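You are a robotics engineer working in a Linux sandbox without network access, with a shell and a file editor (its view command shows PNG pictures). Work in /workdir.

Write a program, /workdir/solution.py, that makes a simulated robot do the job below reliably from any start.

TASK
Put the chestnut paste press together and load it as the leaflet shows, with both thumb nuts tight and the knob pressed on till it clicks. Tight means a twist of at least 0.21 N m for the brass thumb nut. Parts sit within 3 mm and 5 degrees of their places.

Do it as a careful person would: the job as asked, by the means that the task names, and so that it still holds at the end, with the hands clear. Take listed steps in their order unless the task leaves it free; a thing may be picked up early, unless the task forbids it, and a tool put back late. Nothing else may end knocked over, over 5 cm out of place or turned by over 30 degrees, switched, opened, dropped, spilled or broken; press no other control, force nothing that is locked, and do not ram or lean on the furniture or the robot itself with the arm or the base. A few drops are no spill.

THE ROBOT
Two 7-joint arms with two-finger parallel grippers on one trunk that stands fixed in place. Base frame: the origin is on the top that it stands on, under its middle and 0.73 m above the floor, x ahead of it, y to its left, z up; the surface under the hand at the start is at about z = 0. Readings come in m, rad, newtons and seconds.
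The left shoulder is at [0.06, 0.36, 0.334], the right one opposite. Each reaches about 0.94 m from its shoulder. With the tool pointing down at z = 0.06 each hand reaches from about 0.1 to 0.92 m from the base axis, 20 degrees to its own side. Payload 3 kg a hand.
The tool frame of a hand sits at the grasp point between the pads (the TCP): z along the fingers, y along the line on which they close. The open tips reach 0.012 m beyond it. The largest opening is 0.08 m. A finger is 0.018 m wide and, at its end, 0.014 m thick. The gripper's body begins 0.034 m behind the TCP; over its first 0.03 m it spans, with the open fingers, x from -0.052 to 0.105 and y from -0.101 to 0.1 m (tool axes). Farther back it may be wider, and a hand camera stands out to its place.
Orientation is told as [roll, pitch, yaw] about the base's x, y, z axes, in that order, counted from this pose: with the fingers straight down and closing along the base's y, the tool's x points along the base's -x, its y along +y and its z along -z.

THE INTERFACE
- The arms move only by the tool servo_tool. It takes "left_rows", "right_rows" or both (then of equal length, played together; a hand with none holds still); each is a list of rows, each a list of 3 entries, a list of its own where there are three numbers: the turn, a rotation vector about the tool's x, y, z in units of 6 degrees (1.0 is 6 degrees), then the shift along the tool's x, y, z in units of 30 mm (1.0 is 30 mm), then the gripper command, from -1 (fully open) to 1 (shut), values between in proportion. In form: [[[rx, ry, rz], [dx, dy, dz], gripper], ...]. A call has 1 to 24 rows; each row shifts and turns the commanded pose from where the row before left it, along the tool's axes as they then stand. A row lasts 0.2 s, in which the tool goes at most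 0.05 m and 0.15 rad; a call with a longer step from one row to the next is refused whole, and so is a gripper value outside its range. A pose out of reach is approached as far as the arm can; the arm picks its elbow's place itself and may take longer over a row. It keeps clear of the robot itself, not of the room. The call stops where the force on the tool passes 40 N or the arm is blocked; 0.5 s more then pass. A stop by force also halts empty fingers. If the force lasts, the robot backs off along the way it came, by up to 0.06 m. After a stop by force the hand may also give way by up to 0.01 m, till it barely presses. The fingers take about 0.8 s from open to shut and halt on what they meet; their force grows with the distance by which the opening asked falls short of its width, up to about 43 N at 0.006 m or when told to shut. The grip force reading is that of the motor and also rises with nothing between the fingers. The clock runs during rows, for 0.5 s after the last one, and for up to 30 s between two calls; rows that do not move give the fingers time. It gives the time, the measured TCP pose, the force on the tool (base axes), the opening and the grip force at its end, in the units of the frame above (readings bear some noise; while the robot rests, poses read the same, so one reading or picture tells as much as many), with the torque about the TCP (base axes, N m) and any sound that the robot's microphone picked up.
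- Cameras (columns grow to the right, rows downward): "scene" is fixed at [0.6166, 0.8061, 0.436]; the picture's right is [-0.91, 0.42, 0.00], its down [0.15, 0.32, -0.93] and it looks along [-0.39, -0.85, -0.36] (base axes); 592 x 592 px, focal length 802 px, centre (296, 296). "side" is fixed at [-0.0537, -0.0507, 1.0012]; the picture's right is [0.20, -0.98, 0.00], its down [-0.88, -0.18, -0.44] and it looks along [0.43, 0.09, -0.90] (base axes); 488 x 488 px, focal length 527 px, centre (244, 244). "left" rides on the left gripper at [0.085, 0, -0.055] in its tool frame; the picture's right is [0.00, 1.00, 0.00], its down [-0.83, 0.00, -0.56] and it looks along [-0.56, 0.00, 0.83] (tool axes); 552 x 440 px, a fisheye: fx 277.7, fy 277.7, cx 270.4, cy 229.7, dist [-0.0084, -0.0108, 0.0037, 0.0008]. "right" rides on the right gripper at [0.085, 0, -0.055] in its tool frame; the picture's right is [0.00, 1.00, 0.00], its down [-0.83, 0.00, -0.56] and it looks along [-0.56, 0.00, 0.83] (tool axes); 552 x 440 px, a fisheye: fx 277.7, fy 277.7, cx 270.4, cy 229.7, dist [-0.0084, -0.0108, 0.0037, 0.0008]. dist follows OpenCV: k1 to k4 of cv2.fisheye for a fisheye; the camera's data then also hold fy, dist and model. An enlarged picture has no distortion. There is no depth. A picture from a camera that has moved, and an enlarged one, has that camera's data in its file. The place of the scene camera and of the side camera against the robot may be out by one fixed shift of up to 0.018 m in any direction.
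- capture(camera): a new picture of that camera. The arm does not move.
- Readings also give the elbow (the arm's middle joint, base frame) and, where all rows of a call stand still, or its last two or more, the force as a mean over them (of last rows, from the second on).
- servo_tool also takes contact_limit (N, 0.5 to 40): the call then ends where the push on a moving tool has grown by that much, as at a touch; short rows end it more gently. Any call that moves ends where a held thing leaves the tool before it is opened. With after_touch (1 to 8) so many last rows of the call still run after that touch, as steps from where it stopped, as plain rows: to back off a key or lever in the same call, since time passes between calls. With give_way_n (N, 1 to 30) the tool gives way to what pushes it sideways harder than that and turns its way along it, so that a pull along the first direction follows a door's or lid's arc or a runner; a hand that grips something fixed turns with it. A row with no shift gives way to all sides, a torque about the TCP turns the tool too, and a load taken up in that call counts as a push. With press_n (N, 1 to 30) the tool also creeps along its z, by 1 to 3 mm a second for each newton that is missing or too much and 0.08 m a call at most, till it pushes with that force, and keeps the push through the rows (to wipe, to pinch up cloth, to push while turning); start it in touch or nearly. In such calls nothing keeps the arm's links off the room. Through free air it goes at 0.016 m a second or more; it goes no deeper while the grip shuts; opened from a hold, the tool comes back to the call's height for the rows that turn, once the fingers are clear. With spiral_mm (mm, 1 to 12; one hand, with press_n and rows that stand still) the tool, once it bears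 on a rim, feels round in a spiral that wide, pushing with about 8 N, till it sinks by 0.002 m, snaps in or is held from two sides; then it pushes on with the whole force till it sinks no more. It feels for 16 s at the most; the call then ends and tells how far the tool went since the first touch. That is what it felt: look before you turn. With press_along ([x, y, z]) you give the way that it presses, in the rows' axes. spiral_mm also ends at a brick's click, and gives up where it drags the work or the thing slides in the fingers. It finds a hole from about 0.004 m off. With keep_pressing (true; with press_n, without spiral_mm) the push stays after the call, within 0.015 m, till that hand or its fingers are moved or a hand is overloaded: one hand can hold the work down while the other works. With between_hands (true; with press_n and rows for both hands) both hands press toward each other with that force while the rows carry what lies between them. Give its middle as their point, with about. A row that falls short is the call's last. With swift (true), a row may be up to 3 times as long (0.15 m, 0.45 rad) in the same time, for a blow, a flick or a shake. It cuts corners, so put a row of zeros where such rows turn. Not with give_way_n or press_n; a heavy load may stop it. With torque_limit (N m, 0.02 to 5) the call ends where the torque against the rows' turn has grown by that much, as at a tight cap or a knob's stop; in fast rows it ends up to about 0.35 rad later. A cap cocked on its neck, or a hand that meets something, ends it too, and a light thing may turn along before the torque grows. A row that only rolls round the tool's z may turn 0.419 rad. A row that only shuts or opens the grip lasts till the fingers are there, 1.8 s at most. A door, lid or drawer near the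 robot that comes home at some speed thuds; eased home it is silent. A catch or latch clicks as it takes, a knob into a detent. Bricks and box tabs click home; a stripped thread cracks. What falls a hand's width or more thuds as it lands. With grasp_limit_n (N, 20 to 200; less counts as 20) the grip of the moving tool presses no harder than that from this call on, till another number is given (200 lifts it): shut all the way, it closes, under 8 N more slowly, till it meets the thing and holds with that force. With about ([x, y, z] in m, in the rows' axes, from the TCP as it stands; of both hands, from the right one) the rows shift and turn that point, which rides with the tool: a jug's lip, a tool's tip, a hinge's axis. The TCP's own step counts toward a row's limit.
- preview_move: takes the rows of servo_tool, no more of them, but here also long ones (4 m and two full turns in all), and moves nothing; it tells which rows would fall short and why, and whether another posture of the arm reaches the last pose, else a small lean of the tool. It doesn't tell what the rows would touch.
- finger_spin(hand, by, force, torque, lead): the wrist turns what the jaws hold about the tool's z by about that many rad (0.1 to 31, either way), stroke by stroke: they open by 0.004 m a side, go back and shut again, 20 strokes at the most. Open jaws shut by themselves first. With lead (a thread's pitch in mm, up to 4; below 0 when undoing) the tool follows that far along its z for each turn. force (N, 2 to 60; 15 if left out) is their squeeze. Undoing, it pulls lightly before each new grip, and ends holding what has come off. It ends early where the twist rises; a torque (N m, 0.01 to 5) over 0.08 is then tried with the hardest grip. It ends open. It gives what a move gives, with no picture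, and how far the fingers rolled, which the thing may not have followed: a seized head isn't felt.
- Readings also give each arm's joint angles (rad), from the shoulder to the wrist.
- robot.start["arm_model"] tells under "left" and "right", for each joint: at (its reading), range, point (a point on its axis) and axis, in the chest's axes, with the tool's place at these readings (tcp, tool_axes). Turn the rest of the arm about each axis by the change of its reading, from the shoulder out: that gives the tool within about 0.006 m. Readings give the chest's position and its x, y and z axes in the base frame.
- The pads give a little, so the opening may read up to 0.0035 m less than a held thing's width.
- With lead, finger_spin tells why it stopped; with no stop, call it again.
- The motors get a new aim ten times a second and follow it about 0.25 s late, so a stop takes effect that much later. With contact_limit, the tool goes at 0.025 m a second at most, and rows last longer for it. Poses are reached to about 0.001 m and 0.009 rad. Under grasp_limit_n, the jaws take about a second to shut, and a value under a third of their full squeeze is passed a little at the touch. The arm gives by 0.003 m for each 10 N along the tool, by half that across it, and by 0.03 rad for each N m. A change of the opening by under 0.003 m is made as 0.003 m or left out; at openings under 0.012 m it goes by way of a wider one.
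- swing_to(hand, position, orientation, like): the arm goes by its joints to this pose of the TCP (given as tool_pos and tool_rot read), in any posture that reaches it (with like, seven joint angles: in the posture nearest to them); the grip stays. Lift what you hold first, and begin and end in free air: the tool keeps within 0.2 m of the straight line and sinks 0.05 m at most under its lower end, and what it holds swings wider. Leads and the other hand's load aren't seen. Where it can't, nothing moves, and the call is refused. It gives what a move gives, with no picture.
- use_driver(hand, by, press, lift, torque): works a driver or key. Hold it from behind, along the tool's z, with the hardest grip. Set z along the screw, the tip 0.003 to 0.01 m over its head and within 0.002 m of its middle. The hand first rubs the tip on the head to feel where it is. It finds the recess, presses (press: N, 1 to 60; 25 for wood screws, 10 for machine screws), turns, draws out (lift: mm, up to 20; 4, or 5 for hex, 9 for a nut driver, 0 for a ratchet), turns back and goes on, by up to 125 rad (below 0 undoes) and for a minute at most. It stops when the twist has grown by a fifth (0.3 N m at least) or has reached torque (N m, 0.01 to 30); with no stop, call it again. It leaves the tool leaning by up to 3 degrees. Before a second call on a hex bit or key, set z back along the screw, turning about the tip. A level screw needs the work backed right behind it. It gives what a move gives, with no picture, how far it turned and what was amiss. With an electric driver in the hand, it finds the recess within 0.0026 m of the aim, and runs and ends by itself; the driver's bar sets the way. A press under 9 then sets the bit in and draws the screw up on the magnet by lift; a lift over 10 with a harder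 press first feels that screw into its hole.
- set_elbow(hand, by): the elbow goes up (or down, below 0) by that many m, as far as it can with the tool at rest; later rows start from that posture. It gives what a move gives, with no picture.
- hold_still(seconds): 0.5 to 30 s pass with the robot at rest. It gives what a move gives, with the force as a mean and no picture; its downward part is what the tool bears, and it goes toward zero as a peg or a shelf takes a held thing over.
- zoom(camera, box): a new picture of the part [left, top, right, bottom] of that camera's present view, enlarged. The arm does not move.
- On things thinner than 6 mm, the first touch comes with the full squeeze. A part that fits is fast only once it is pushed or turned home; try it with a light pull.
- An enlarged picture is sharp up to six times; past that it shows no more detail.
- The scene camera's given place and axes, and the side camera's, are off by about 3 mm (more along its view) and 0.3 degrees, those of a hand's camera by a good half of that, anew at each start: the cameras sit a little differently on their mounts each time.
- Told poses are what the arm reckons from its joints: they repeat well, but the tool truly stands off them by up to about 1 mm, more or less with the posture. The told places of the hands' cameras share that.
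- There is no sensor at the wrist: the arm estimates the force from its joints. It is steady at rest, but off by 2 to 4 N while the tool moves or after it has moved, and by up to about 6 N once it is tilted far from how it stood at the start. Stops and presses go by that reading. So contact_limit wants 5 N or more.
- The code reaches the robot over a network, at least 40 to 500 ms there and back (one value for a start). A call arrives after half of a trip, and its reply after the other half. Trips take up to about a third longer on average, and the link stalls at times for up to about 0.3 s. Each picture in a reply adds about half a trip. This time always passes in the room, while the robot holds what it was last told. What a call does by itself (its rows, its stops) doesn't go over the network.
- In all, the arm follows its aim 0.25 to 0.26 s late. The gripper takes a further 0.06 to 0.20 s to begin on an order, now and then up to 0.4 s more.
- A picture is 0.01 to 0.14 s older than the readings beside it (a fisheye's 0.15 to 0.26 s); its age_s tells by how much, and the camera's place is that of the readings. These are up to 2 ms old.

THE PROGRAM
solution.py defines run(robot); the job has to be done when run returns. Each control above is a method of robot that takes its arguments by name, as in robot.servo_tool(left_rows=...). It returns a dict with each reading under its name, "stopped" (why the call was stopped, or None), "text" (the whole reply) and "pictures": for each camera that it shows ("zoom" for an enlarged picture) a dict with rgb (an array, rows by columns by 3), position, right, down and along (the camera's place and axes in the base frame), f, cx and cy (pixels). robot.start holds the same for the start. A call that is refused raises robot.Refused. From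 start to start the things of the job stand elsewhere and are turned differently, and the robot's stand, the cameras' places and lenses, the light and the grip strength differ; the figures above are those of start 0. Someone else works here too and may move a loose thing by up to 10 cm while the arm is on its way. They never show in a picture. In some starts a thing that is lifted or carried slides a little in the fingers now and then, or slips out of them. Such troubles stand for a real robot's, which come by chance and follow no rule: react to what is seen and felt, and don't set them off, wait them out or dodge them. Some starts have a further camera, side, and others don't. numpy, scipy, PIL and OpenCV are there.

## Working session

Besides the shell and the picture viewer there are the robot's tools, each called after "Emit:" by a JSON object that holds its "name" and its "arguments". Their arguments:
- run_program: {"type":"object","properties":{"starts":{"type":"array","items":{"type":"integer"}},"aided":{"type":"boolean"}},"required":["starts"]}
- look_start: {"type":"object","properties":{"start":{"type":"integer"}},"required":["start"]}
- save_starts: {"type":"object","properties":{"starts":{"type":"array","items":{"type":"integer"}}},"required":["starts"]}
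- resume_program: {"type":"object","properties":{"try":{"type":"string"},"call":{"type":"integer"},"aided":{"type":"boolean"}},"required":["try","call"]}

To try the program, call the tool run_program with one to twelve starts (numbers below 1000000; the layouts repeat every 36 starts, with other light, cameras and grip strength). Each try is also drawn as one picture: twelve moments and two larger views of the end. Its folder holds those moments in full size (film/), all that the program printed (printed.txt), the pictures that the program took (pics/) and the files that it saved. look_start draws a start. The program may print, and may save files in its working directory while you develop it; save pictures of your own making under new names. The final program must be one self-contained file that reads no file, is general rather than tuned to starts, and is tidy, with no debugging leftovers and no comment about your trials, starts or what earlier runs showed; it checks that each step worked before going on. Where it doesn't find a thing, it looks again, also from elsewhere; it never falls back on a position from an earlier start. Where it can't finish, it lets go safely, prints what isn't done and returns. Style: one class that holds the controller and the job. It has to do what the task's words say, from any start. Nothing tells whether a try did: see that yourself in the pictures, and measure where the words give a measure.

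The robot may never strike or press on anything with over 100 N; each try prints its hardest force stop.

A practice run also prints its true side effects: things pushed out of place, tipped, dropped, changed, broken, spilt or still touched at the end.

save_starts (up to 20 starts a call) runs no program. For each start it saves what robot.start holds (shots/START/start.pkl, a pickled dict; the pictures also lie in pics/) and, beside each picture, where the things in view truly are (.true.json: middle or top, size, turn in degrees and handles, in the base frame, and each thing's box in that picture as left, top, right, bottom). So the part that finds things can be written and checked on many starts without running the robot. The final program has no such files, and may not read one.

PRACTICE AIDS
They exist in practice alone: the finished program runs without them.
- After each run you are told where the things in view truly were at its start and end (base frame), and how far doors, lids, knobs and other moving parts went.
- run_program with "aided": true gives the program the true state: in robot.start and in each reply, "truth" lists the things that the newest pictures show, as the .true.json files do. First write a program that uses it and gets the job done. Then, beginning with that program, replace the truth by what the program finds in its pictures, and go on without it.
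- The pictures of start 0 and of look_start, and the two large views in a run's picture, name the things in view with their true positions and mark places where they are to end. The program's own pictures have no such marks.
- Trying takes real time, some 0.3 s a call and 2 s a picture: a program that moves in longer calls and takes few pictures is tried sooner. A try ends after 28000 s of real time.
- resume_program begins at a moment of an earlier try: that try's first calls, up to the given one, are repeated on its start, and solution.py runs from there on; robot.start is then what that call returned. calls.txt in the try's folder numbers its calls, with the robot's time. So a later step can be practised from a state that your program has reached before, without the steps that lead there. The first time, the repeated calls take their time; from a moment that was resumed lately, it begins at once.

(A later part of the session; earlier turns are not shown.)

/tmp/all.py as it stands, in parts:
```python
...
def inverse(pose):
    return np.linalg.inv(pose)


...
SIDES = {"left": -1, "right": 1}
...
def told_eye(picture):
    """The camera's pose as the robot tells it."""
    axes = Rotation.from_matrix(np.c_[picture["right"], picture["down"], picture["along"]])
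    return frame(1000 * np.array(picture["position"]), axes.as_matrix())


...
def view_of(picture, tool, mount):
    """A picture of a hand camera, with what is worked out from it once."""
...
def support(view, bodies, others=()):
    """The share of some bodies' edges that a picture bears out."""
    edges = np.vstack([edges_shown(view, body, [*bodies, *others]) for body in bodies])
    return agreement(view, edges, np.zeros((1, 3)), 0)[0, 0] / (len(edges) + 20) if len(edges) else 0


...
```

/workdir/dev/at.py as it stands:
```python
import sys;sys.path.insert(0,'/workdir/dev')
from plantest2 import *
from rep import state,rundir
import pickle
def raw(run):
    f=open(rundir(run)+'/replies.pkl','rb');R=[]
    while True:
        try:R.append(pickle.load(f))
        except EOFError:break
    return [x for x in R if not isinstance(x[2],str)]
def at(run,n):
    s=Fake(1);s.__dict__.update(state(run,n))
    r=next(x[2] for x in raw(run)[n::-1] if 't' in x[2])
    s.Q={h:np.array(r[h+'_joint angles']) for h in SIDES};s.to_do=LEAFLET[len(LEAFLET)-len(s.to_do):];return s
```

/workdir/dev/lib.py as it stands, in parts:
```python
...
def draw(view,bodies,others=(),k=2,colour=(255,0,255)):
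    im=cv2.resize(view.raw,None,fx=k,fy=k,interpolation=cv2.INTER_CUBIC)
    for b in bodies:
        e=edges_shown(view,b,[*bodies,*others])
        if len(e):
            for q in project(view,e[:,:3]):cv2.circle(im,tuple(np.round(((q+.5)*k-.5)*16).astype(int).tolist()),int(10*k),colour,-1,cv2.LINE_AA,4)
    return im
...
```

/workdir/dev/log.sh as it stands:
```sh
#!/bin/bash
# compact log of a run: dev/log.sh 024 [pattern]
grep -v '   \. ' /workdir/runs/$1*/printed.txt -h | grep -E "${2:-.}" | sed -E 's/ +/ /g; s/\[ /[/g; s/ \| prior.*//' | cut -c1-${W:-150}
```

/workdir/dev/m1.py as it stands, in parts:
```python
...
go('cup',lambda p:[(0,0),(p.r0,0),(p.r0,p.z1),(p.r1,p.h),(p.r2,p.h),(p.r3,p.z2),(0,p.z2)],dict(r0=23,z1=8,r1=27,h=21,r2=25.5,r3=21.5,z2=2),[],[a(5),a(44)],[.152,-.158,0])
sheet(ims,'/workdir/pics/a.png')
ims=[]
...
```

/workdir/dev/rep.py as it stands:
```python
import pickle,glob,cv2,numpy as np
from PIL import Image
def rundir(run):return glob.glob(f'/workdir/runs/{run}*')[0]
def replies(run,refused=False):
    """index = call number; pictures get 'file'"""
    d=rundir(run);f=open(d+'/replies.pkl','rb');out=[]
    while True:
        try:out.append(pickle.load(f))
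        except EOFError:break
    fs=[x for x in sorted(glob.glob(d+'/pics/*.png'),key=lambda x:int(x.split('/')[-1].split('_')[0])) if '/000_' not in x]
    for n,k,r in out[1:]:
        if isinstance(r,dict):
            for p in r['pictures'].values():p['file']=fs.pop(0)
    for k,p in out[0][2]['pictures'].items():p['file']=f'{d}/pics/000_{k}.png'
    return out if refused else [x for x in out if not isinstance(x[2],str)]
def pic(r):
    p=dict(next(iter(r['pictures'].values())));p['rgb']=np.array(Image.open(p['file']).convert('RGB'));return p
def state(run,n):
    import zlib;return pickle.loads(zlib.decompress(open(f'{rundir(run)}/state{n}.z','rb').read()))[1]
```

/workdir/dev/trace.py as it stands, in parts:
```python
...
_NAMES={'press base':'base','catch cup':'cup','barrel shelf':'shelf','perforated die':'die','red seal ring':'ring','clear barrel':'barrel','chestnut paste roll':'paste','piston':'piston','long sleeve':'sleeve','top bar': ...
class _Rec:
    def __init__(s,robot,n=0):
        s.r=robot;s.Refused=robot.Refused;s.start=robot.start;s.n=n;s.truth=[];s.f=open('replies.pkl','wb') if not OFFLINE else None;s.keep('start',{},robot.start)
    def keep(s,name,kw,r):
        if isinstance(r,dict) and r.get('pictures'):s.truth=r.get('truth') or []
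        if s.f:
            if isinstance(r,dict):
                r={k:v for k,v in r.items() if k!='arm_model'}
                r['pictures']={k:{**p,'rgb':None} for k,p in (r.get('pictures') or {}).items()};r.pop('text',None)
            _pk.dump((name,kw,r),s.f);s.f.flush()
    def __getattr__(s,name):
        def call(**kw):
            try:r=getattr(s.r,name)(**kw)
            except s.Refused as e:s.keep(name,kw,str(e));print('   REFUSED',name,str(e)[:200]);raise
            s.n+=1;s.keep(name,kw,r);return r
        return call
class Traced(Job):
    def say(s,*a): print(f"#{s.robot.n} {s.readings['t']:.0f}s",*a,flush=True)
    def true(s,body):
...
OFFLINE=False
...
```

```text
#17 25s   . l survey<advance [278.6 140.8 366.5]  w=79.9 F [0.4 1.4 0.2]   
#20 29s   . l swing_straight<swing [466.  518.6 602. ]  w=79.9 F [-0.6  0.3 -0.9]   
#21 32s   . l swing_straight<swing [ 91.2 808.8 747.3]  w=79.9 F [-0.6 -0.6 -0.9]   
#22 33s   . r grip<survey [  91.5 -808.1  747.5]  w=79.9 F [-0.1  2.7  1. ]   
#23 37s   . r swing_straight<swing [ 417.7 -479.4  367.1]  w=79.9 F [ 0.8  1.7 -1. ]   
#24 38s   . r survey<advance [ 417.7 -479.3  367.1]  w=79.9 F [ 0.3  2.5 -1.7]   
#28 42s   . r swing_straight<swing [ 507.3 -180.5  366.7]  w=79.9 F [0.5 0.8 0.6]   
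#29 44s   . r survey<advance [ 507.6 -179.5  367. ]  w=79.9 F [ 0.9  1.6 -0.2]   
#32 46s   . r swing_straight<swing [ 276.8 -139.3  367.8]  w=79.9 F [1.5 2.4 0.8]   
#33 48s   . r survey<advance [ 277.3 -139.2  367.7]  w=79.9 F [1.4 2.3 0.5]   
#35 48s SURVEY cpu 37 base [ 309.2 -113.4] 92 shelf(243,74):0.76 bar(210,154):0.72 ring(310,-309):0.95 die(428,-196):0.82 paste(192,-57):0.90 bush(171,-194):0.90 nut(240,-252):0.83 nut(80,-112):0.79 knob(375,-436):0.83 piston(160,-524):0.69 sleeve(371,139):0.75 sleeve(367,194):0.74 cup(263,-415):0.68 barrel(508,-381):0.59
#35 48s ===== cup
#35 48s END cpu 37

start 6: the program ran to its end; ended at 42 s after 35 calls; force stops 1, the hardest at 74 N; side effects: none; picture: runs/033_start6/film.png
truly, at the start (base frame, m): press base middle [0.285, 0.318, 0.089], turned 3.0 degrees; catch cup middle [0.105, 0.203, 0.01], turned 176.0 degrees; barrel shelf middle [0.208, 0.483, 0.019], turned -7.0 degrees; perforated die middle [0.183, -0.119, 0.015], turned -113.0 degrees; red seal ring middle [0.085, 0.105, 0.004], turned 32.0 degrees; clear barrel middle [0.317, -0.006, 0.025], turned -177.0 degrees; chestnut paste roll middle [0.293, 0.116, 0.018], turned 12.0 degrees; piston middle [0.293, -0.153, 0.043], turned 67.0 degrees; long sleeve middle [0.382, 0.479, 0.053], turned -75.0 degrees; long sleeve middle [0.396, 0.425, 0.053], turned -75.0 degrees; top bar middle [0.218, 0.568, 0.02], turned -7.0 degrees; guide bush middle [0.538, 0.007, 0.009], turned 117.0 degrees; brass thumb nut middle [0.346, -0.079, 0.007], turned 69.0 degrees; brass thumb nut middle [0.54, 0.065, 0.007], turned -131.0 degrees; round knob middle [0.323, 0.188, 0.013], turned -10.0 degrees; press leaflet middle [0.571, 0.37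, 0.133], turned -90.0 degrees
truly, at the end (base frame, m): press base middle [0.285, 0.318, 0.089], turned 3.0 degrees; catch cup middle [0.105, 0.203, 0.01], turned 176.0 degrees; barrel shelf middle [0.208, 0.483, 0.019], turned -7.0 degrees; perforated die middle [0.183, -0.119, 0.015], turned -113.0 degrees; red seal ring middle [0.085, 0.105, 0.004], turned 32.0 degrees; clear barrel middle [0.317, -0.006, 0.025], turned -177.0 degrees; chestnut paste roll middle [0.293, 0.116, 0.018], turned 12.0 degrees; piston middle [0.293, -0.153, 0.043], turned 67.0 degrees; long sleeve middle [0.382, 0.479, 0.053], turned -75.0 degrees; long sleeve middle [0.396, 0.425, 0.053], turned -75.0 degrees; top bar middle [0.218, 0.568, 0.02], turned -7.0 degrees; guide bush middle [0.538, 0.007, 0.009], turned 117.0 degrees; brass thumb nut middle [0.346, -0.079, 0.007], turned 69.0 degrees; brass thumb nut middle [0.54, 0.065, 0.007], turned -131.0 degrees; round knob middle [0.323, 0.188, 0.013], turned -10.0 degrees; paste board middle [0.406, 0.115, 0.002], turned -90.0 degrees
#1 1s   . l get_ready<attempt [447.9 489.6 400.4]  w=79.9 F [-1.7 -1.   0.2]   
#2 2s   . r get_ready<attempt [557.7  43.5 399.7]  w=79.9 F [0.9 0.1 0.8]   
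#3 4s   . r swing_straight<swing [ 665.6 -184.3  475.7]  w=79.9 F [-2.9 -0.4  0.9]  STOP  the force on the tool passed its limit at 74 N (the reading 
start: stopped (right hand): the force on the tool passed its limit at 74 N (the readings are from after the stop); the commanded pose is now the measured one
#4 5s   . r grip<free_hand [ 665.6 -184.1  475.7]  w=79.9 F [-3.4 -0.8  0.8]   
#5 9s   . l swing_straight<swing [ 91.7 808.9 746.5]  w=79.9 F [-0.7 -1.4 -1.7]   
#6 10s   . r grip<survey [ 665.5 -182.1  474.2]  w=79.9 F [-2.6 -0.5  0.3]   
#7 12s   . r swing_straight<swing [ 417.4 -479.7  366.9]  w=79.9 F [ 1.   1.  -0.7]   
#8 14s   . r survey<advance [ 417.8 -479.4  367. ]  w=79.9 F [ 1.2  1.  -0.8]   
#12 16s   . r swing_straight<swing [ 508.2 -178.3  367.7]  w=79.9 F [ 1.4  0.1 -0.3]   
#13 17s   . r survey<advance [ 508.1 -179.5  366.9]  w=79.9 F [0.5 0.  0.5]   
#16 20s   . r swing_straight<swing [ 277.5 -139.2  366.8]  w=79.9 F [1.2 0.4 1.4]   
#17 20s   . r survey<advance [ 277.8 -139.1  366.8]  w=79.9 F [1.2 0.5 1.3]   
#20 24s   . r swing_straight<swing [ 466.1 -518.4  602.1]  w=79.9 F [ 1.   0.1 -0.1]   
#21 27s   . r swing_straight<swing [  92.4 -808.8  747.6]  w=79.9 F [ 0.7  0.3 -0.5]   
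#22 28s   . l grip<survey [ 91.4 808.5 747.1]  w=79.9 F [-2.4 -1.4  0.9]   
#23 32s   . l swing_straight<swing [419.3 521.  366.4]  w=79.9 F [ 0.8 -0.5  0.3]   
#24 32s   . l survey<advance [419.1 521.  366.3]  w=79.9 F [ 0.6 -0.5  0.1]   
#28 36s   . l swing_straight<swing [509.7 182.  366.3]  w=79.9 F [-1.6  0.3 -0.1]   
#29 38s   . l survey<advance [508.8 180.5 366.5]  w=79.9 F [-1.1  0.  -0.3]   
#32 40s   . l swing_straight<swing [279.3 141.3 366.5]  w=79.9 F [-0.7 -0.6 -0.7]   
#33 41s   . l survey<advance [279.5 141.1 366.5]  w=79.9 F [-1.2 -0.9 -0.4]   
#35 41s SURVEY cpu 35 base [286.  318.2] 4 shelf(209,484):0.77 bar(220,569):0.70 ring(85,105):0.94 die(183,-120):0.70 paste(294,117):0.87 bush(539,7):0.87 nut(541,65):0.84 nut(347,-80):0.73 knob(324,189):0.70 piston(294,-154):0.70 sleeve(383,479):0.80 sleeve(397,425):0.78 cup(106,202):0.62 barrel(318,-7):0.44
#35 41s ===== cup
#35 41s END cpu 35

start 7: the program ran to its end; ended at 56 s after 35 calls; force stops 0; side effects: none; picture: runs/033_start7/film.png
truly, at the start (base frame, m): press base middle [0.294, 0.07, 0.089], turned 107.0 degrees; catch cup middle [0.203, -0.177, 0.01], turned 141.0 degrees; barrel shelf middle [0.25, 0.269, 0.019], turned -20.0 degrees; perforated die middle [0.073, -0.164, 0.015], turned 167.0 degrees; red seal ring middle [0.427, 0.101, 0.004], turned -106.0 degrees; clear barrel middle [0.459, -0.346, 0.025], turned -128.0 degrees; chestnut paste roll middle [0.336, -0.146, 0.018], turned -164.0 degrees; piston middle [0.152, -0.007, 0.043], turned 55.0 degrees; long sleeve middle [0.414, 0.366, 0.053], turned -87.0 degrees; long sleeve middle [0.417, 0.31, 0.053], turned -87.0 degrees; top bar middle [0.279, 0.35, 0.02], turned -20.0 degrees; guide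 bush middle [0.302, -0.23, 0.009], turned 113.0 degrees; brass thumb nut middle [0.208, -0.091, 0.007], turned -177.0 degrees; brass thumb nut middle [0.477, -0.203, 0.007], turned 174.0 degrees; round knob middle [0.379, -0.355, 0.013], turned 106.0 degrees; press leaflet middle [0.578, 0.104, 0.133], turned -92.0 degrees
truly, at the end (base frame, m): press base middle [0.294, 0.07, 0.089], turned 107.0 degrees; catch cup middle [0.203, -0.177, 0.01], turned 141.0 degrees; barrel shelf middle [0.25, 0.269, 0.019], turned -20.0 degrees; perforated die middle [0.073, -0.164, 0.015], turned 167.0 degrees; red seal ring middle [0.427, 0.101, 0.004], turned -106.0 degrees; clear barrel middle [0.459, -0.346, 0.025], turned -128.0 degrees; chestnut paste roll middle [0.336, -0.146, 0.018], turned -164.0 degrees; piston middle [0.152, -0.007, 0.043], turned 55.0 degrees; long sleeve middle [0.414, 0.366, 0.053], turned -87.0 degrees; long sleeve middle [0.417, 0.31, 0.053], turned -87.0 degrees; top bar middle [0.279, 0.35, 0.02], turned -20.0 degrees; guide bush middle [0.302, -0.23, 0.009], turned 113.0 degrees; brass thumb nut middle [0.208, -0.091, 0.007], turned -177.0 degrees; brass thumb nut middle [0.477, -0.203, 0.007], turned 174.0 degrees; round knob middle [0.379, -0.355, 0.013], turned 106.0 degrees; paste board middle [0.406, -0.085, 0.002], turned -90.0 degrees
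#1 2s   . l get_ready<attempt [540.3 294.8 401.6]  w=79.9 F [ 1.4 -0.9 -0.9]   
#2 4s   . r get_ready<attempt [ 559.9 -222.1  400.5]  w=79.9 F [-1.1 -0.3  0.3]   
#3 6s   . r swing_straight<swing [ 499.8 -672.1  602.7]  w=79.9 F [0.3 0.9 0. ]   
#4 10s   . r swing_straight<swing [  91.7 -808.7  747.4]  w=79.9 F [-1.1  0.8 -0.2]   
#5 11s   . l grip<free_hand [540.3 295.1 400.5]  w=79.9 F [1.6 0.1 0.7]   
#6 12s   . l grip<survey [540.3 295.1 400.5]  w=79.9 F [1.7 0.  0.6]   
#7 14s   . l swing_straight<swing [418.1 520.2 367.1]  w=79.9 F [ 2.6 -0.3  1.2]   
#8 16s   . l survey<advance [418.1 520.3 367.1]  w=79.9 F [ 2.6 -0.3  1.3]   
#12 21s   . l swing_straight<swing [508.5 182.  366.5]  w=79.9 F [ 0.4 -0.5  1.3]   
#13 23s   . l survey<advance [508.8 180.9 366.6]  w=79.9 F [ 1.1 -0.3  1.6]   
#16 27s   . l swing_straight<swing [278.4 140.6 366.7]  w=79.9 F [2.3 0.2 2.5]   
#17 28s   . l survey<advance [278.4 140.5 366.6]  w=79.9 F [2.3 0.2 2.4]   
#20 33s   . l swing_straight<swing [465.9 518.9 602.2]  w=79.9 F [1.  0.3 1.6]   
#21 36s   . l swing_straight<swing [ 91.1 808.7 746.8]  w=79.9 F [ 2.3 -0.2  1.5]   
#22 37s   . r grip<survey [  91.6 -808.9  747. ]  w=79.9 F [ 0.5 -0.1  1.2]   
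#23 41s   . r swing_straight<swing [ 417.6 -478.7  367. ]  w=79.9 F [-1.2 -0.5 -1.4]   
#24 42s   . r survey<advance [ 417.3 -478.9  366.9]  w=79.9 F [-0.5 -0.6 -1.3]   
#28 48s   . r swing_straight<swing [ 507.4 -180.   367.4]  w=79.9 F [-2.8  1.   1.8]   
#29 50s   . r survey<advance [ 507.5 -179.4  367.4]  w=79.9 F [-2.3  0.2  1.3]   
#32 53s   . r swing_straight<swing [ 277.6 -139.   367.5]  w=79.9 F [-0.7  0.5  0.7]   
#33 55s   . r survey<advance [ 277.7 -139.   367.5]  w=79.9 F [-0.5  0.4  1. ]   
#35 55s SURVEY cpu 38 base [293.5  70.7] 107 shelf(249,271):0.81 bar(278,352):0.77 ring(426,102):0.92 die(73,-164):0.69 paste(335,-144):0.88 bush(301,-229):0.91 nut(476,-203):0.79 nut(207,-89):0.79 knob(378,-354):0.81 piston(150,-5):0.72 sleeve(413,367):0.70 sleeve(416,311):0.69 cup(203,-177):0.63 barrel(458,-345):0.52
#35 55s ===== cup
#35 55s END cpu 39

start 8: the program ran to its end; ended at 46 s after 35 calls; force stops 0; side effects: none; picture: runs/033_start8/film.png
truly, at the start (base frame, m): press base middle [0.281, 0.182, 0.089], turned 15.0 degrees; catch cup middle [0.035, 0.143, 0.01], turned -44.0 degrees; barrel shelf middle [0.292, 0.352, 0.019], turned 26.0 degrees; perforated die middle [0.238, -0.14, 0.015], turned -136.0 degrees; red seal ring middle [0.31, -0.022, 0.004], turned 159.0 degrees; clear barrel middle [0.103, -0.19, 0.025], turned -86.0 degrees; chestnut paste roll middle [0.406, -0.138, 0.018], turned 142.0 degrees; piston middle [0.366, -0.212, 0.043], turned 20.0 degrees; long sleeve middle [0.417, 0.41, 0.053], turned -93.0 degrees; long sleeve middle [0.414, 0.354, 0.053], turned -93.0 degrees; top bar middle [0.254, 0.43, 0.02], turned 26.0 degrees; guide bush middle [0.339, -0.128, 0.009], turned -116.0 degrees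; brass thumb nut middle [0.473, -0.041, 0.007], turned 1.0 degrees; brass thumb nut middle [0.591, -0.07, 0.007], turned -21.0 degrees; round knob middle [0.208, 0.058, 0.013], turned -2.0 degrees; press leaflet middle [0.577, 0.205, 0.133], turned -90.0 degrees
truly, at the end (base frame, m): press base middle [0.281, 0.182, 0.089], turned 15.0 degrees; catch cup middle [0.035, 0.143, 0.01], turned -44.0 degrees; barrel shelf middle [0.292, 0.352, 0.019], turned 26.0 degrees; perforated die middle [0.238, -0.14, 0.015], turned -136.0 degrees; red seal ring middle [0.31, -0.022, 0.004], turned 159.0 degrees; clear barrel middle [0.103, -0.19, 0.025], turned -86.0 degrees; chestnut paste roll middle [0.406, -0.138, 0.018], turned 142.0 degrees; piston middle [0.366, -0.212, 0.043], turned 20.0 degrees; long sleeve middle [0.417, 0.41, 0.053], turned -93.0 degrees; long sleeve middle [0.414, 0.354, 0.053], turned -93.0 degrees; top bar middle [0.254, 0.43, 0.02], turned 26.0 degrees; guide bush middle [0.339, -0.128, 0.009], turned -116.0 degrees; brass thumb nut middle [0.473, -0.041, 0.007], turned 1.0 degrees; brass thumb nut middle [0.591, -0.07, 0.007], turned -21.0 degrees; round knob middle [0.208, 0.058, 0.013], turned -2.0 degrees; spiked wheel middle [0.236, -0.34, 0.008], turned -79.0 degrees
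truly, parts that move: window sash turns from 0 (shut) to 80 (open) degrees: 0 at the start, 0 to 0 on the way, 0 at the end
#1 1s   . l get_ready<attempt [551.8 394.  399.6]  w=79.9 F [-0.7  2.   0.3]   
#2 3s   . r get_ready<attempt [ 506.3 -145.   401. ]  w=79.9 F [ 0.2 -1.  -1.8]   
#3 5s   . r swing_straight<swing [ 517.4 -625.3  605.7]  w=79.9 F [0.4 0.5 0.2]   
#4 8s   . r swing_straight<swing [  91.3 -808.7  747.4]  w=79.9 F [ 1.7  1.7 -2.7]   
#5 9s   . l grip<free_hand [551.8 394.1 399.5]  w=79.9 F [-0.1  2.2  0.4]   
#6 10s   . l grip<survey [551.8 394.2 399.4]  w=79.9 F [-0.2  2.1  0.5]   
#7 12s   . l swing_straight<swing [420.1 519.9 367. ]  w=79.9 F [-0.3 -0.6  0.3]   
#8 14s   . l survey<advance [418.6 520.8 367. ]  w=79.9 F [-0.2 -0.9  0.3]   
#12 18s   . l swing_straight<swing [509.1 182.  367.2]  w=79.9 F [-0.2  0.6  0.5]   
#13 19s   . l survey<advance [509.4 181.  367.1]  w=79.9 F [-0.3  0.8  0.7]   
#16 22s   . l swing_straight<swing [278.4 141.  366.5]  w=79.9 F [0.2 0.4 1.7]   
#17 23s   . l survey<advance [278.8 140.8 366.5]  w=79.9 F [0.  0.3 1.6]   
#20 27s   . l swing_straight<swing [465.5 519.1 601.8]  w=79.9 F [0.3 0.4 1.1]   
#21 30s   . l swing_straight<swing [ 92.7 808.8 747. ]  w=79.9 F [1.1 0.8 2.8]   
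#22 32s   . r grip<survey [  91.7 -808.5  747.1]  w=79.9 F [ 1.2  0.2 -0.4]   
#23 35s   . r swing_straight<swing [ 418.1 -479.4  367.1]  w=79.9 F [2.2 0.3 0.6]   
#24 36s   . r survey<advance [ 418.2 -479.8  367.3]  w=79.9 F [2.1 0.3 0.6]   
#28 40s   . r swing_straight<swing [ 507.3 -180.9  367.3]  w=79.9 F [ 1.4  0.1 -1.8]   
#29 42s   . r survey<advance [ 508.4 -179.7  367.4]  w=79.9 F [ 0.6 -0.5 -1.5]   
#32 44s   . r swing_straight<swing [ 276.8 -139.3  367.3]  w=79.9 F [ 2.6 -0.4 -0.5]   
#33 45s   . r survey<advance [ 277.3 -139.1  367.4]  w=79.9 F [ 2.6 -0.5 -0.5]   
#35 45s SURVEY cpu 38 base [280. 183.] 15 shelf(291,353):0.75 bar(254,430):0.76 ring(309,-22):0.93 die(237,-141):0.75 paste(405,-137):0.82 bush(338,-128):0.92 nut(472,-41):0.85 nut(590,-69):0.54 knob(207,58):0.74 piston(365,-213):0.68 sleeve(417,410):0.82 sleeve(413,354):0.74 cup(34,142):0.68 barrel(102,-191):0.47
#35 45s ===== cup
#35 45s END cpu 38

start 9: the program ran to its end; ended at 39 s after 35 calls; force stops 0; side effects: none; picture: runs/033_start9/film.png
truly, at the start (base frame, m): press base middle [0.314, 0.192, 0.089], turned 51.0 degrees; catch cup middle [0.324, -0.061, 0.01], turned 150.0 degrees; barrel shelf middle [0.301, 0.375, 0.019], turned -7.0 degrees; perforated die middle [0.587, -0.079, 0.015], turned -45.0 degrees; red seal ring middle [0.069, -0.088, 0.004], turned 93.0 degrees; clear barrel middle [0.155, 0.078, 0.025], turned 131.0 degrees; chestnut paste roll middle [0.249, 0.032, 0.018], turned 3.0 degrees; piston middle [0.403, -0.137, 0.043], turned 31.0 degrees; long sleeve middle [0.431, 0.468, 0.053], turned -79.0 degrees; long sleeve middle [0.442, 0.413, 0.053], turned -79.0 degrees; top bar middle [0.312, 0.46, 0.02], turned -7.0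 degrees; guide bush middle [0.154, -0.196, 0.009], turned -110.0 degrees; brass thumb nut middle [0.322, -0.268, 0.007], turned 132.0 degrees; brass thumb nut middle [0.204, -0.135, 0.007], turned 156.0 degrees; round knob middle [0.323, -0.144, 0.013], turned -166.0 degrees; press leaflet middle [0.597, 0.221, 0.133], turned -90.0 degrees
truly, at the end (base frame, m): press base middle [0.314, 0.192, 0.089], turned 51.0 degrees; catch cup middle [0.324, -0.061, 0.01], turned 150.0 degrees; barrel shelf middle [0.301, 0.375, 0.019], turned -7.0 degrees; perforated die middle [0.587, -0.079, 0.015], turned -45.0 degrees; red seal ring middle [0.069, -0.088, 0.004], turned 93.0 degrees; clear barrel middle [0.155, 0.078, 0.025], turned 131.0 degrees; chestnut paste roll middle [0.249, 0.032, 0.018], turned 3.0 degrees; piston middle [0.403, -0.137, 0.043], turned 31.0 degrees; long sleeve middle [0.431, 0.468, 0.053], turned -79.0 degrees; long sleeve middle [0.442, 0.413, 0.053], turned -79.0 degrees; top bar middle [0.312, 0.46, 0.02], turned -7.0 degrees; guide bush middle [0.154, -0.196, 0.009], turned -110.0 degrees; brass thumb nut middle [0.322, -0.268, 0.007], turned 132.0 degrees; brass thumb nut middle [0.204, -0.135, 0.007], turned 156.0 degrees; round knob middle [0.323, -0.144, 0.013], turned -166.0 degrees; spiked wheel middle [0.236, -0.34, 0.008], turned -79.0 degrees
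truly, parts that move: window sash turns from 0 (shut) to 80 (open) degrees: 0 at the start, 0 to 0 on the way, 0 at the end
#1 1s   . l get_ready<attempt [443.6 289.6 400.3]  w=79.9 F [ 0.7 -1.2  0.1]   
#2 2s   . r get_ready<attempt [559.7 -52.  400.3]  w=79.9 F [ 0.   1.6 -1. ]   
#3 5s   . r swing_straight<swing [ 564.1 -621.7  598.4]  w=79.9 F [0.6 0.9 0.1]   
#4 8s   . r swing_straight<swing [  91.2 -808.9  746.7]  w=79.9 F [ 0.3  0.8 -0.2]   
#5 8s   . l grip<free_hand [443.6 289.5 399.9]  w=79.9 F [ 0.4 -1.8 -0.5]   
#6 9s   . l grip<survey [443.6 289.5 399.9]  w=79.9 F [ 0.4 -1.8 -0.6]   
#7 11s   . l swing_straight<swing [418.2 521.5 366.7]  w=79.9 F [-0.4 -1.8 -0.3]   
#8 12s   . l survey<advance [418.3 521.2 366.6]  w=79.9 F [ 0.1 -0.6  0. ]   
#12 15s   . l swing_straight<swing [508.8 179.6 366.2]  w=79.9 F [-0.9 -0.3 -1.5]   
#13 16s   . l survey<advance [508.9 180.9 367. ]  w=79.9 F [-0.1 -0.9 -1.1]   
#16 18s   . l swing_straight<swing [279.3 141.2 366.1]  w=79.9 F [ 0.2 -0.5 -1.2]   
#17 19s   . l survey<advance [279.1 141.2 365.9]  w=79.9 F [ 0.6 -0.7 -1. ]   
#20 22s   . l swing_straight<swing [466.  520.1 602.7]  w=79.9 F [ 0.3 -0.8 -0.2]   
#21 26s   . l swing_straight<swing [ 92.1 808.6 747.5]  w=79.9 F [-0.2  0.7 -0.6]   
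#22 26s   . r grip<survey [  91.8 -809.   747. ]  w=79.9 F [-0.8 -0.1 -0.4]   
#23 30s   . r swing_straight<swing [ 417.7 -479.   366.5]  w=79.9 F [-0.4 -2.  -0.7]   
#24 31s   . r survey<advance [ 417.7 -479.4  366.7]  w=79.9 F [-0.5 -1.9 -0.7]   
#28 34s   . r swing_straight<swing [ 507.9 -178.4  366.8]  w=79.9 F [ 0.2 -0.1 -0.5]   
#29 34s   . r survey<advance [ 507.6 -179.1  366.6]  w=79.9 F [ 0.2 -0.1 -0.4]   
#32 37s   . r swing_straight<swing [ 277.6 -139.3  366.7]  w=79.9 F [ 1.1 -0.1 -1.3]   
#33 38s   . r survey<advance [ 277.8 -139.3  366.7]  w=79.9 F [ 1.1  0.1 -1.2]   
#35 38s SURVEY cpu 38 base [315.3 192.4] 51 shelf(302,375):0.70 bar(313,461):0.72 ring(71,-88):0.93 die(588,-79):0.72 paste(250,32):0.85 bush(155,-195):0.91 nut(322,-268):0.82 nut(205,-134):0.80 knob(324,-144):0.72 piston(404,-137):0.70 sleeve(443,414):0.77 sleeve(432,469):0.70 cup(325,-61):0.65 barrel(156,78):0.45
#35 38s ===== cup
#35 38s END cpu 39

start 10: the program ran to its end; ended at 46 s after 36 calls; force stops 0; side effects: none; picture: runs/033_start10/film.png
truly, at the start (base frame, m): press base middle [0.298, 0.2, 0.089], turned -81.0 degrees; catch cup middle [0.414, -0.233, 0.01], turned -99.0 degrees; barrel shelf middle [0.263, 0.389, 0.019], turned -13.0 degrees; perforated die middle [0.171, 0.108, 0.015], turned -124.0 degrees; red seal ring middle [0.26, 0.023, 0.004], turned 96.0 degrees; clear barrel middle [0.154, -0.01, 0.025], turned 28.0 degrees; chestnut paste roll middle [0.489, -0.17, 0.018], turned 172.0 degrees; piston middle [0.41, -0.084, 0.043], turned -118.0 degrees; long sleeve middle [0.416, 0.459, 0.053], turned -75.0 degrees; long sleeve middle [0.43, 0.405, 0.053], turned -75.0 degrees; top bar middle [0.282, 0.473, 0.02], turned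 -13.0 degrees; guide bush middle [0.08, -0.047, 0.009], turned 150.0 degrees; brass thumb nut middle [0.142, -0.191, 0.007], turned 104.0 degrees; brass thumb nut middle [0.264, -0.143, 0.007], turned 37.0 degrees; round knob middle [0.594, -0.059, 0.013], turned -48.0 degrees; press leaflet middle [0.58, 0.223, 0.133], turned -87.0 degrees
truly, at the end (base frame, m): press base middle [0.298, 0.2, 0.089], turned -81.0 degrees; catch cup middle [0.414, -0.233, 0.01], turned -99.0 degrees; barrel shelf middle [0.263, 0.389, 0.019], turned -13.0 degrees; perforated die middle [0.171, 0.108, 0.015], turned -124.0 degrees; red seal ring middle [0.26, 0.023, 0.004], turned 96.0 degrees; clear barrel middle [0.154, -0.01, 0.025], turned 28.0 degrees; chestnut paste roll middle [0.489, -0.17, 0.018], turned 172.0 degrees; piston middle [0.41, -0.084, 0.043], turned -118.0 degrees; long sleeve middle [0.416, 0.459, 0.053], turned -75.0 degrees; long sleeve middle [0.43, 0.405, 0.053], turned -75.0 degrees; top bar middle [0.282, 0.473, 0.02], turned -13.0 degrees; guide bush middle [0.08, -0.047, 0.009], turned 150.0 degrees; brass thumb nut middle [0.142, -0.191, 0.007], turned 104.0 degrees; brass thumb nut middle [0.264, -0.143, 0.007], turned 37.0 degrees; round knob middle [0.594, -0.059, 0.013], turned -48.0 degrees; spiked wheel middle [0.236, -0.34, 0.008], turned -79.0 degrees
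truly, parts that move: window handle turns from 0 (shut) to 90 (open) degrees: 0 at the start, 0 to 0 on the way, 0 at the end
#1 2s   . l get_ready<attempt [452.2 330.1 399.9]  w=80.1 F [ 0.3 -0.5 -0.6]   
#2 3s   . r get_ready<attempt [ 559.9 -111.3  399.9]  w=80.1 F [ 0.6  0.6 -1.2]   
#3 6s   . r swing_straight<swing [ 542.8 -636.6  599.1]  w=80.1 F [-0.3 -0.9 -1.5]   
#4 9s   . r swing_straight<swing [  92.6 -808.6  746.8]  w=80.1 F [ 0.4 -0.3 -0.9]   
#5 10s   . l grip<free_hand [452.3 329.9 400.2]  w=80.1 F [ 1.1 -0.3 -1. ]   
#6 12s   . r swing_straight<swing [  91.6 -808.8  746.6]  w=80.1 F [ 1.5 -0.6 -0.4]   
#7 13s   . l grip<survey [452.3 329.9 400.2]  w=80.1 F [ 1.  -0.3 -1.1]   
#8 15s   . l swing_straight<swing [418.8 521.  366.6]  w=80.1 F [-0.4 -1.4  0.9]   
#9 16s   . l survey<advance [418.9 520.7 366.7]  w=80.1 F [-0.4 -1.3  1. ]   
#13 20s   . l swing_straight<swing [508.6 182.1 366.3]  w=80.1 F [ 1.2 -1.   0.6]   
#14 22s   . l survey<advance [508.7 180.7 366.1]  w=80.1 F [ 0.9 -0.8  0.7]   
#17 24s   . l swing_straight<swing [278.4 140.6 366.2]  w=80.1 F [ 1.2 -0.8  0.4]   
#18 25s   . l survey<advance [278.5 140.6 366.2]  w=80.1 F [ 1.3 -0.9  0.4]   
#21 29s   . l swing_straight<swing [465.8 519.1 601.6]  w=80.1 F [ 1.9 -1.1  1.4]   
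#22 32s   . l swing_straight<swing [ 92.4 809.4 747.4]  w=80.1 F [ 1.7 -1.8  0. ]   
#23 33s   . r grip<survey [  91.5 -808.7  746.6]  w=80.1 F [ 0.2  1.2 -0.3]   
#24 37s   . r swing_straight<swing [ 417.2 -479.   366.6]  w=80.1 F [ 0.  -0.6  0.9]   
#25 38s   . r survey<advance [ 417.2 -479.4  366.8]  w=80.1 F [-0.1 -0.6  0.9]   
#29 41s   . r swing_straight<swing [ 507.4 -178.8  367.2]  w=80.1 F [ 0.5 -0.6 -0.6]   
#30 42s   . r survey<advance [ 507.4 -179.6  367.2]  w=80.1 F [ 0.3 -0.6 -0.8]   
#33 44s   . r swing_straight<swing [ 277.4 -139.3  366.9]  w=80.1 F [1.5 0.  0.5]   
#34 45s   . r survey<advance [ 277.3 -139.2  366.9]  w=80.1 F [1.4 0.1 0.4]   
#36 45s SURVEY cpu 37 base [296.3 200.6] 99 shelf(260,389):0.72 bar(279,474):0.69 ring(258,23):0.85 die(169,108):0.65 paste(487,-170):0.67 bush(78,-47):0.67 nut(265,-144):0.65 nut(142,-195):0.59 knob(593,-59):0.69 piston(409,-84):0.64 sleeve(428,406):0.76 sleeve(414,460):0.66 cup(413,-235):0.57 barrel(155,-13):0.35
#36 45s ===== cup
#36 45s END cpu 38

start 11: the program ran to its end; ended at 42 s after 35 calls; force stops 1, the hardest at 96 N; side effects: none; picture: runs/033_start11/film.png
truly, at the start (base frame, m): press base middle [0.27, 0.413, 0.089], turned 168.0 degrees; catch cup middle [0.194, 0.08, 0.01], turned 178.0 degrees; barrel shelf middle [0.211, 0.548, 0.019], turned -1.0 degrees; perforated die middle [0.274, 0.253, 0.015], turned -69.0 degrees; red seal ring middle [0.389, -0.002, 0.004], turned 34.0 degrees; clear barrel middle [0.035, 0.129, 0.025], turned -57.0 degrees; chestnut paste roll middle [0.274, 0.181, 0.018], turned -1.0 degrees; piston middle [0.278, 0.116, 0.043], turned -102.0 degrees; long sleeve middle [0.42, 0.583, 0.053], turned -85.0 degrees; long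 sleeve middle [0.425, 0.527, 0.053], turned -85.0 degrees; top bar middle [0.214, 0.634, 0.02], turned -1.0 degrees; guide bush middle [0.098, 0.24, 0.009], turned -174.0 degrees; brass thumb nut middle [0.204, 0.163, 0.007], turned -140.0 degrees; brass thumb nut middle [0.523, 0.016, 0.007], turned -162.0 degrees; round knob middle [0.296, -0.014, 0.013], turned -78.0 degrees; peg block middle [0.422, 0.555, 0.015], turned -85.0 degrees
truly, at the end (base frame, m): press base middle [0.27, 0.413, 0.089], turned 168.0 degrees; catch cup middle [0.194, 0.08, 0.01], turned 178.0 degrees; barrel shelf middle [0.211, 0.548, 0.019], turned -1.0 degrees; perforated die middle [0.274, 0.253, 0.015], turned -69.0 degrees; red seal ring middle [0.389, -0.002, 0.004], turned 34.0 degrees; clear barrel middle [0.035, 0.129, 0.025], turned -57.0 degrees; chestnut paste roll middle [0.274, 0.181, 0.018], turned -1.0 degrees; piston middle [0.278, 0.116, 0.043], turned -102.0 degrees; long sleeve middle [0.42, 0.583, 0.053], turned -85.0 degrees; long sleeve middle [0.425, 0.527, 0.053], turned -85.0 degrees; top bar middle [0.214, 0.634, 0.02], turned -1.0 degrees; guide bush middle [0.098, 0.24, 0.009], turned -174.0 degrees; brass thumb nut middle [0.204, 0.163, 0.007], turned -140.0 degrees; brass thumb nut middle [0.523, 0.016, 0.007], turned -162.0 degrees; round knob middle [0.296, -0.014, 0.013], turned -78.0 degrees; paste board middle [0.406, 0.215, 0.002], turned -90.0 degrees
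#1 1s   . l get_ready<attempt [410.3 530.7 400. ]  w=80.0 F [-0.1 -0.8 -1.6]   
#2 3s   . r get_ready<attempt [559.5 115.  399.4]  w=80.0 F [ 0.1  0.9 -0.5]   
#3 4s   . r swing_straight<swing [665.8 -65.7 456.2]  w=80.0 F [-6.3  1.8  1.2]  STOP  the force on the tool passed its limit at 96 N (the reading 
start: stopped (right hand): the force on the tool passed its limit at 96 N (the readings are from after the stop); the commanded pose is now the measured one
#4 5s   . r grip<free_hand [665.9 -65.6 456. ]  w=80.0 F [-5.5  2.   1. ]   
#5 9s   . l swing_straight<swing [ 91.  809.1 747.1]  w=80.0 F [ 2.4 -0.1 -3.1]   
#6 10s   . r grip<survey [665.9 -65.6 456. ]  w=80.0 F [-5.9  2.   0.9]   
#7 13s   . r swing_straight<swing [ 417.2 -479.7  366.9]  w=80.0 F [ 1.3 -0.5  0.1]   
#8 14s   . r survey<advance [ 417.6 -479.7  367.2]  w=80.0 F [1.3 0.  0.2]   
#12 17s   . r swing_straight<swing [ 507.8 -180.2  367.2]  w=80.0 F [0.1 2.1 0.8]   
#13 18s   . r survey<advance [ 507.7 -179.   367.3]  w=80.0 F [0.3 1.2 1. ]   
#16 21s   . r swing_straight<swing [ 277.3 -139.5  367.5]  w=80.0 F [1.3 1.2 1.1]   
#17 22s   . r survey<advance [ 277.8 -139.4  367.4]  w=80.0 F [1.5 1.3 1. ]   
#20 25s   . r swing_straight<swing [ 466.1 -518.4  602.8]  w=80.0 F [1.1 0.9 0.4]   
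#21 28s   . r swing_straight<swing [  91.8 -809.   746.7]  w=80.0 F [ 0.7 -1.5 -1.6]   
#22 28s   . l grip<survey [ 91.2 809.1 747.1]  w=80.0 F [ 3.1 -0.4 -0.4]   
#23 32s   . l swing_straight<swing [418.6 520.3 365.8]  w=80.0 F [ 1.5 -2.8 -0.1]   
#24 33s   . l survey<advance [418.5 520.4 365.8]  w=80.0 F [ 1.7 -2.7  0.1]   
#28 36s   . l swing_straight<swing [509.  181.5 366.7]  w=80.0 F [ 2.2 -1.6 -2.9]   
#29 38s   . l survey<advance [509.3 180.3 366.6]  w=80.0 F [ 2.3 -1.  -2.9]   
#32 40s   . l swing_straight<swing [278.4 140.2 366.2]  w=80.0 F [ 2.4 -1.3 -2.2]   
#33 41s   . l survey<advance [278.8 140.1 366.2]  w=80.0 F [ 2.4 -1.4 -2.2]   
#35 41s SURVEY cpu 36 base [268.7 413.8] 169 shelf(207,549):0.79 bar(211,635):0.75 ring(388,-0):0.95 die(272,254):0.76 paste(273,183):0.85 bush(97,240):0.91 nut(203,164):0.87 nut(523,18):0.84 knob(296,-13):0.79 piston(277,118):0.72 sleeve(418,584):0.83 sleeve(423,528):0.74 cup(193,80):0.75 barrel(34,129):0.54
#35 41s ===== cup
#35 41s END cpu 37
```

```bash
cd /workdir && dev/e <<'EOF'
sub('T',"""print(f"#{s.robot.n} {s.readings['t']:.0f}s",*a,flush=True)""","""print(f"#{s.robot.n} {s.readings['t']:.0f}s",*a,echo=False)""")
sub('T',"class _Rec:","""_print=print
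def print(*a,echo=True):
    if echo or OFFLINE:_print(*[str(x)[:150] for x in a],flush=True)
    if not OFFLINE:
        with open('trace.txt','a') as f:_print(*a,file=f)
class _Rec:""")
sub('T',"print('   REFUSED',name,str(e)[:200])","print('   REFUSED',name,str(e)[:200],echo=False)")
sub('dev/log.sh',"printed.txt","trace.txt")
EOF
for d in runs/03[13]_*; do cp $d/printed.txt $d/trace.txt; done
dev/py <<'EOF'
from at import *
for st in range(3,12):
    n=36 if st==10 else 35;S=state(f'033_start{st}',n);R=raw(f'033_start{st}')
    print(st,*[(S['mounts'][h][:3,3]-S['told_mounts'][h][:3,3]) for h in SIDES],np.array(R[4][2]['right_joint angles']),np.array(R[24][2]['left_joint angles'])[:3])
EOF
```

```text
3 [-0.68  0.4  -1.72] [ 1.39 -1.16  1.08] [-1.43  0.21 -0.1   0.59  0.03  2.35 -0.01] [-1.36  0.18 -0.19]
4 [0.   0.51 1.06] [ 2.73  0.15 -0.72] [-1.42  0.21 -0.12  0.58  0.03  2.35 -0.01] [-1.46  0.2  -0.06]
5 [-1.2   0.92  0.74] [ 0.27  0.96 -0.3 ] [-1.39  0.18 -0.15  0.63  0.04  2.32 -0.02] [-1.4   0.2  -0.14]
6 [-0.7   0.07 -0.84] [ 1.4   0.78 -0.26] [ 0.23  0.24  0.06  1.39 -0.01  1.51  0.56] [-0.4  -0.27  0.04]
7 [ 1.    0.69 -0.56] [ 2.73  0.53 -0.22] [-1.48  0.19 -0.02  0.62  0.    2.33 -0.01] [-1.38  0.18 -0.18]
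8 [-4.29  0.72  3.84] [-0.35 -0.39  0.8 ] [-1.43  0.19 -0.11  0.62  0.04  2.33 -0.01] [-1.4   0.2  -0.15]
9 [-0.71  2.3   0.4 ] [-0.36  2.1   3.77] [-1.44  0.2  -0.09  0.59  0.03  2.34 -0.01] [-1.42  0.18 -0.12]
10 [-3.05  0.28  1.86] [-0.7   0.88  0.4 ] [-1.34  0.19 -0.23  0.62  0.07  2.33 -0.03] [-1.4   0.21 -0.15]
11 [ 0.84 -0.94 -1.01] [ 5.64  1.97 -2.6 ] [ 0.4   0.4   0.07  1.2  -0.03  1.54  0.67] [-0.39 -0.26  0.04]
```

```bash
cd /workdir && dev/py <<'EOF'
from at import *
from rep import *
ims=[];tags=[]
for st in (10,8,11):
    n=36 if st==10 else 35;S=state(f'033_start{st}',n);R=replies(f'033_start{st}')
    seen=set()
    for name,kw,r in R:
        if name=='zoom' and kw['camera'] not in seen:
            h=kw['camera'];seen.add(h);p=pic(r);v=view_of(p,told_eye(p)@inverse(S['told_mounts'][h]),S['mounts'][h]);v.raw=p['rgb']
            pads=Record(kind='pads',pose=v.tool);ims.append(draw(v,[pads],k=1));tags.append(f"{st} {h} {support(v,[pads]):.2f}")
W=np.vstack([np.hstack(ims[i:i+2]) for i in (0,2,4)]);print(tags,W.shape);Image.fromarray(W).save('/workdir/pics/a.png')
EOF
```

```text
['10 left 0.76', '10 right 0.76', '8 left 0.75', '8 right 0.72', '11 right 0.72', '11 left 0.77'] (1656, 1104, 3)
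```

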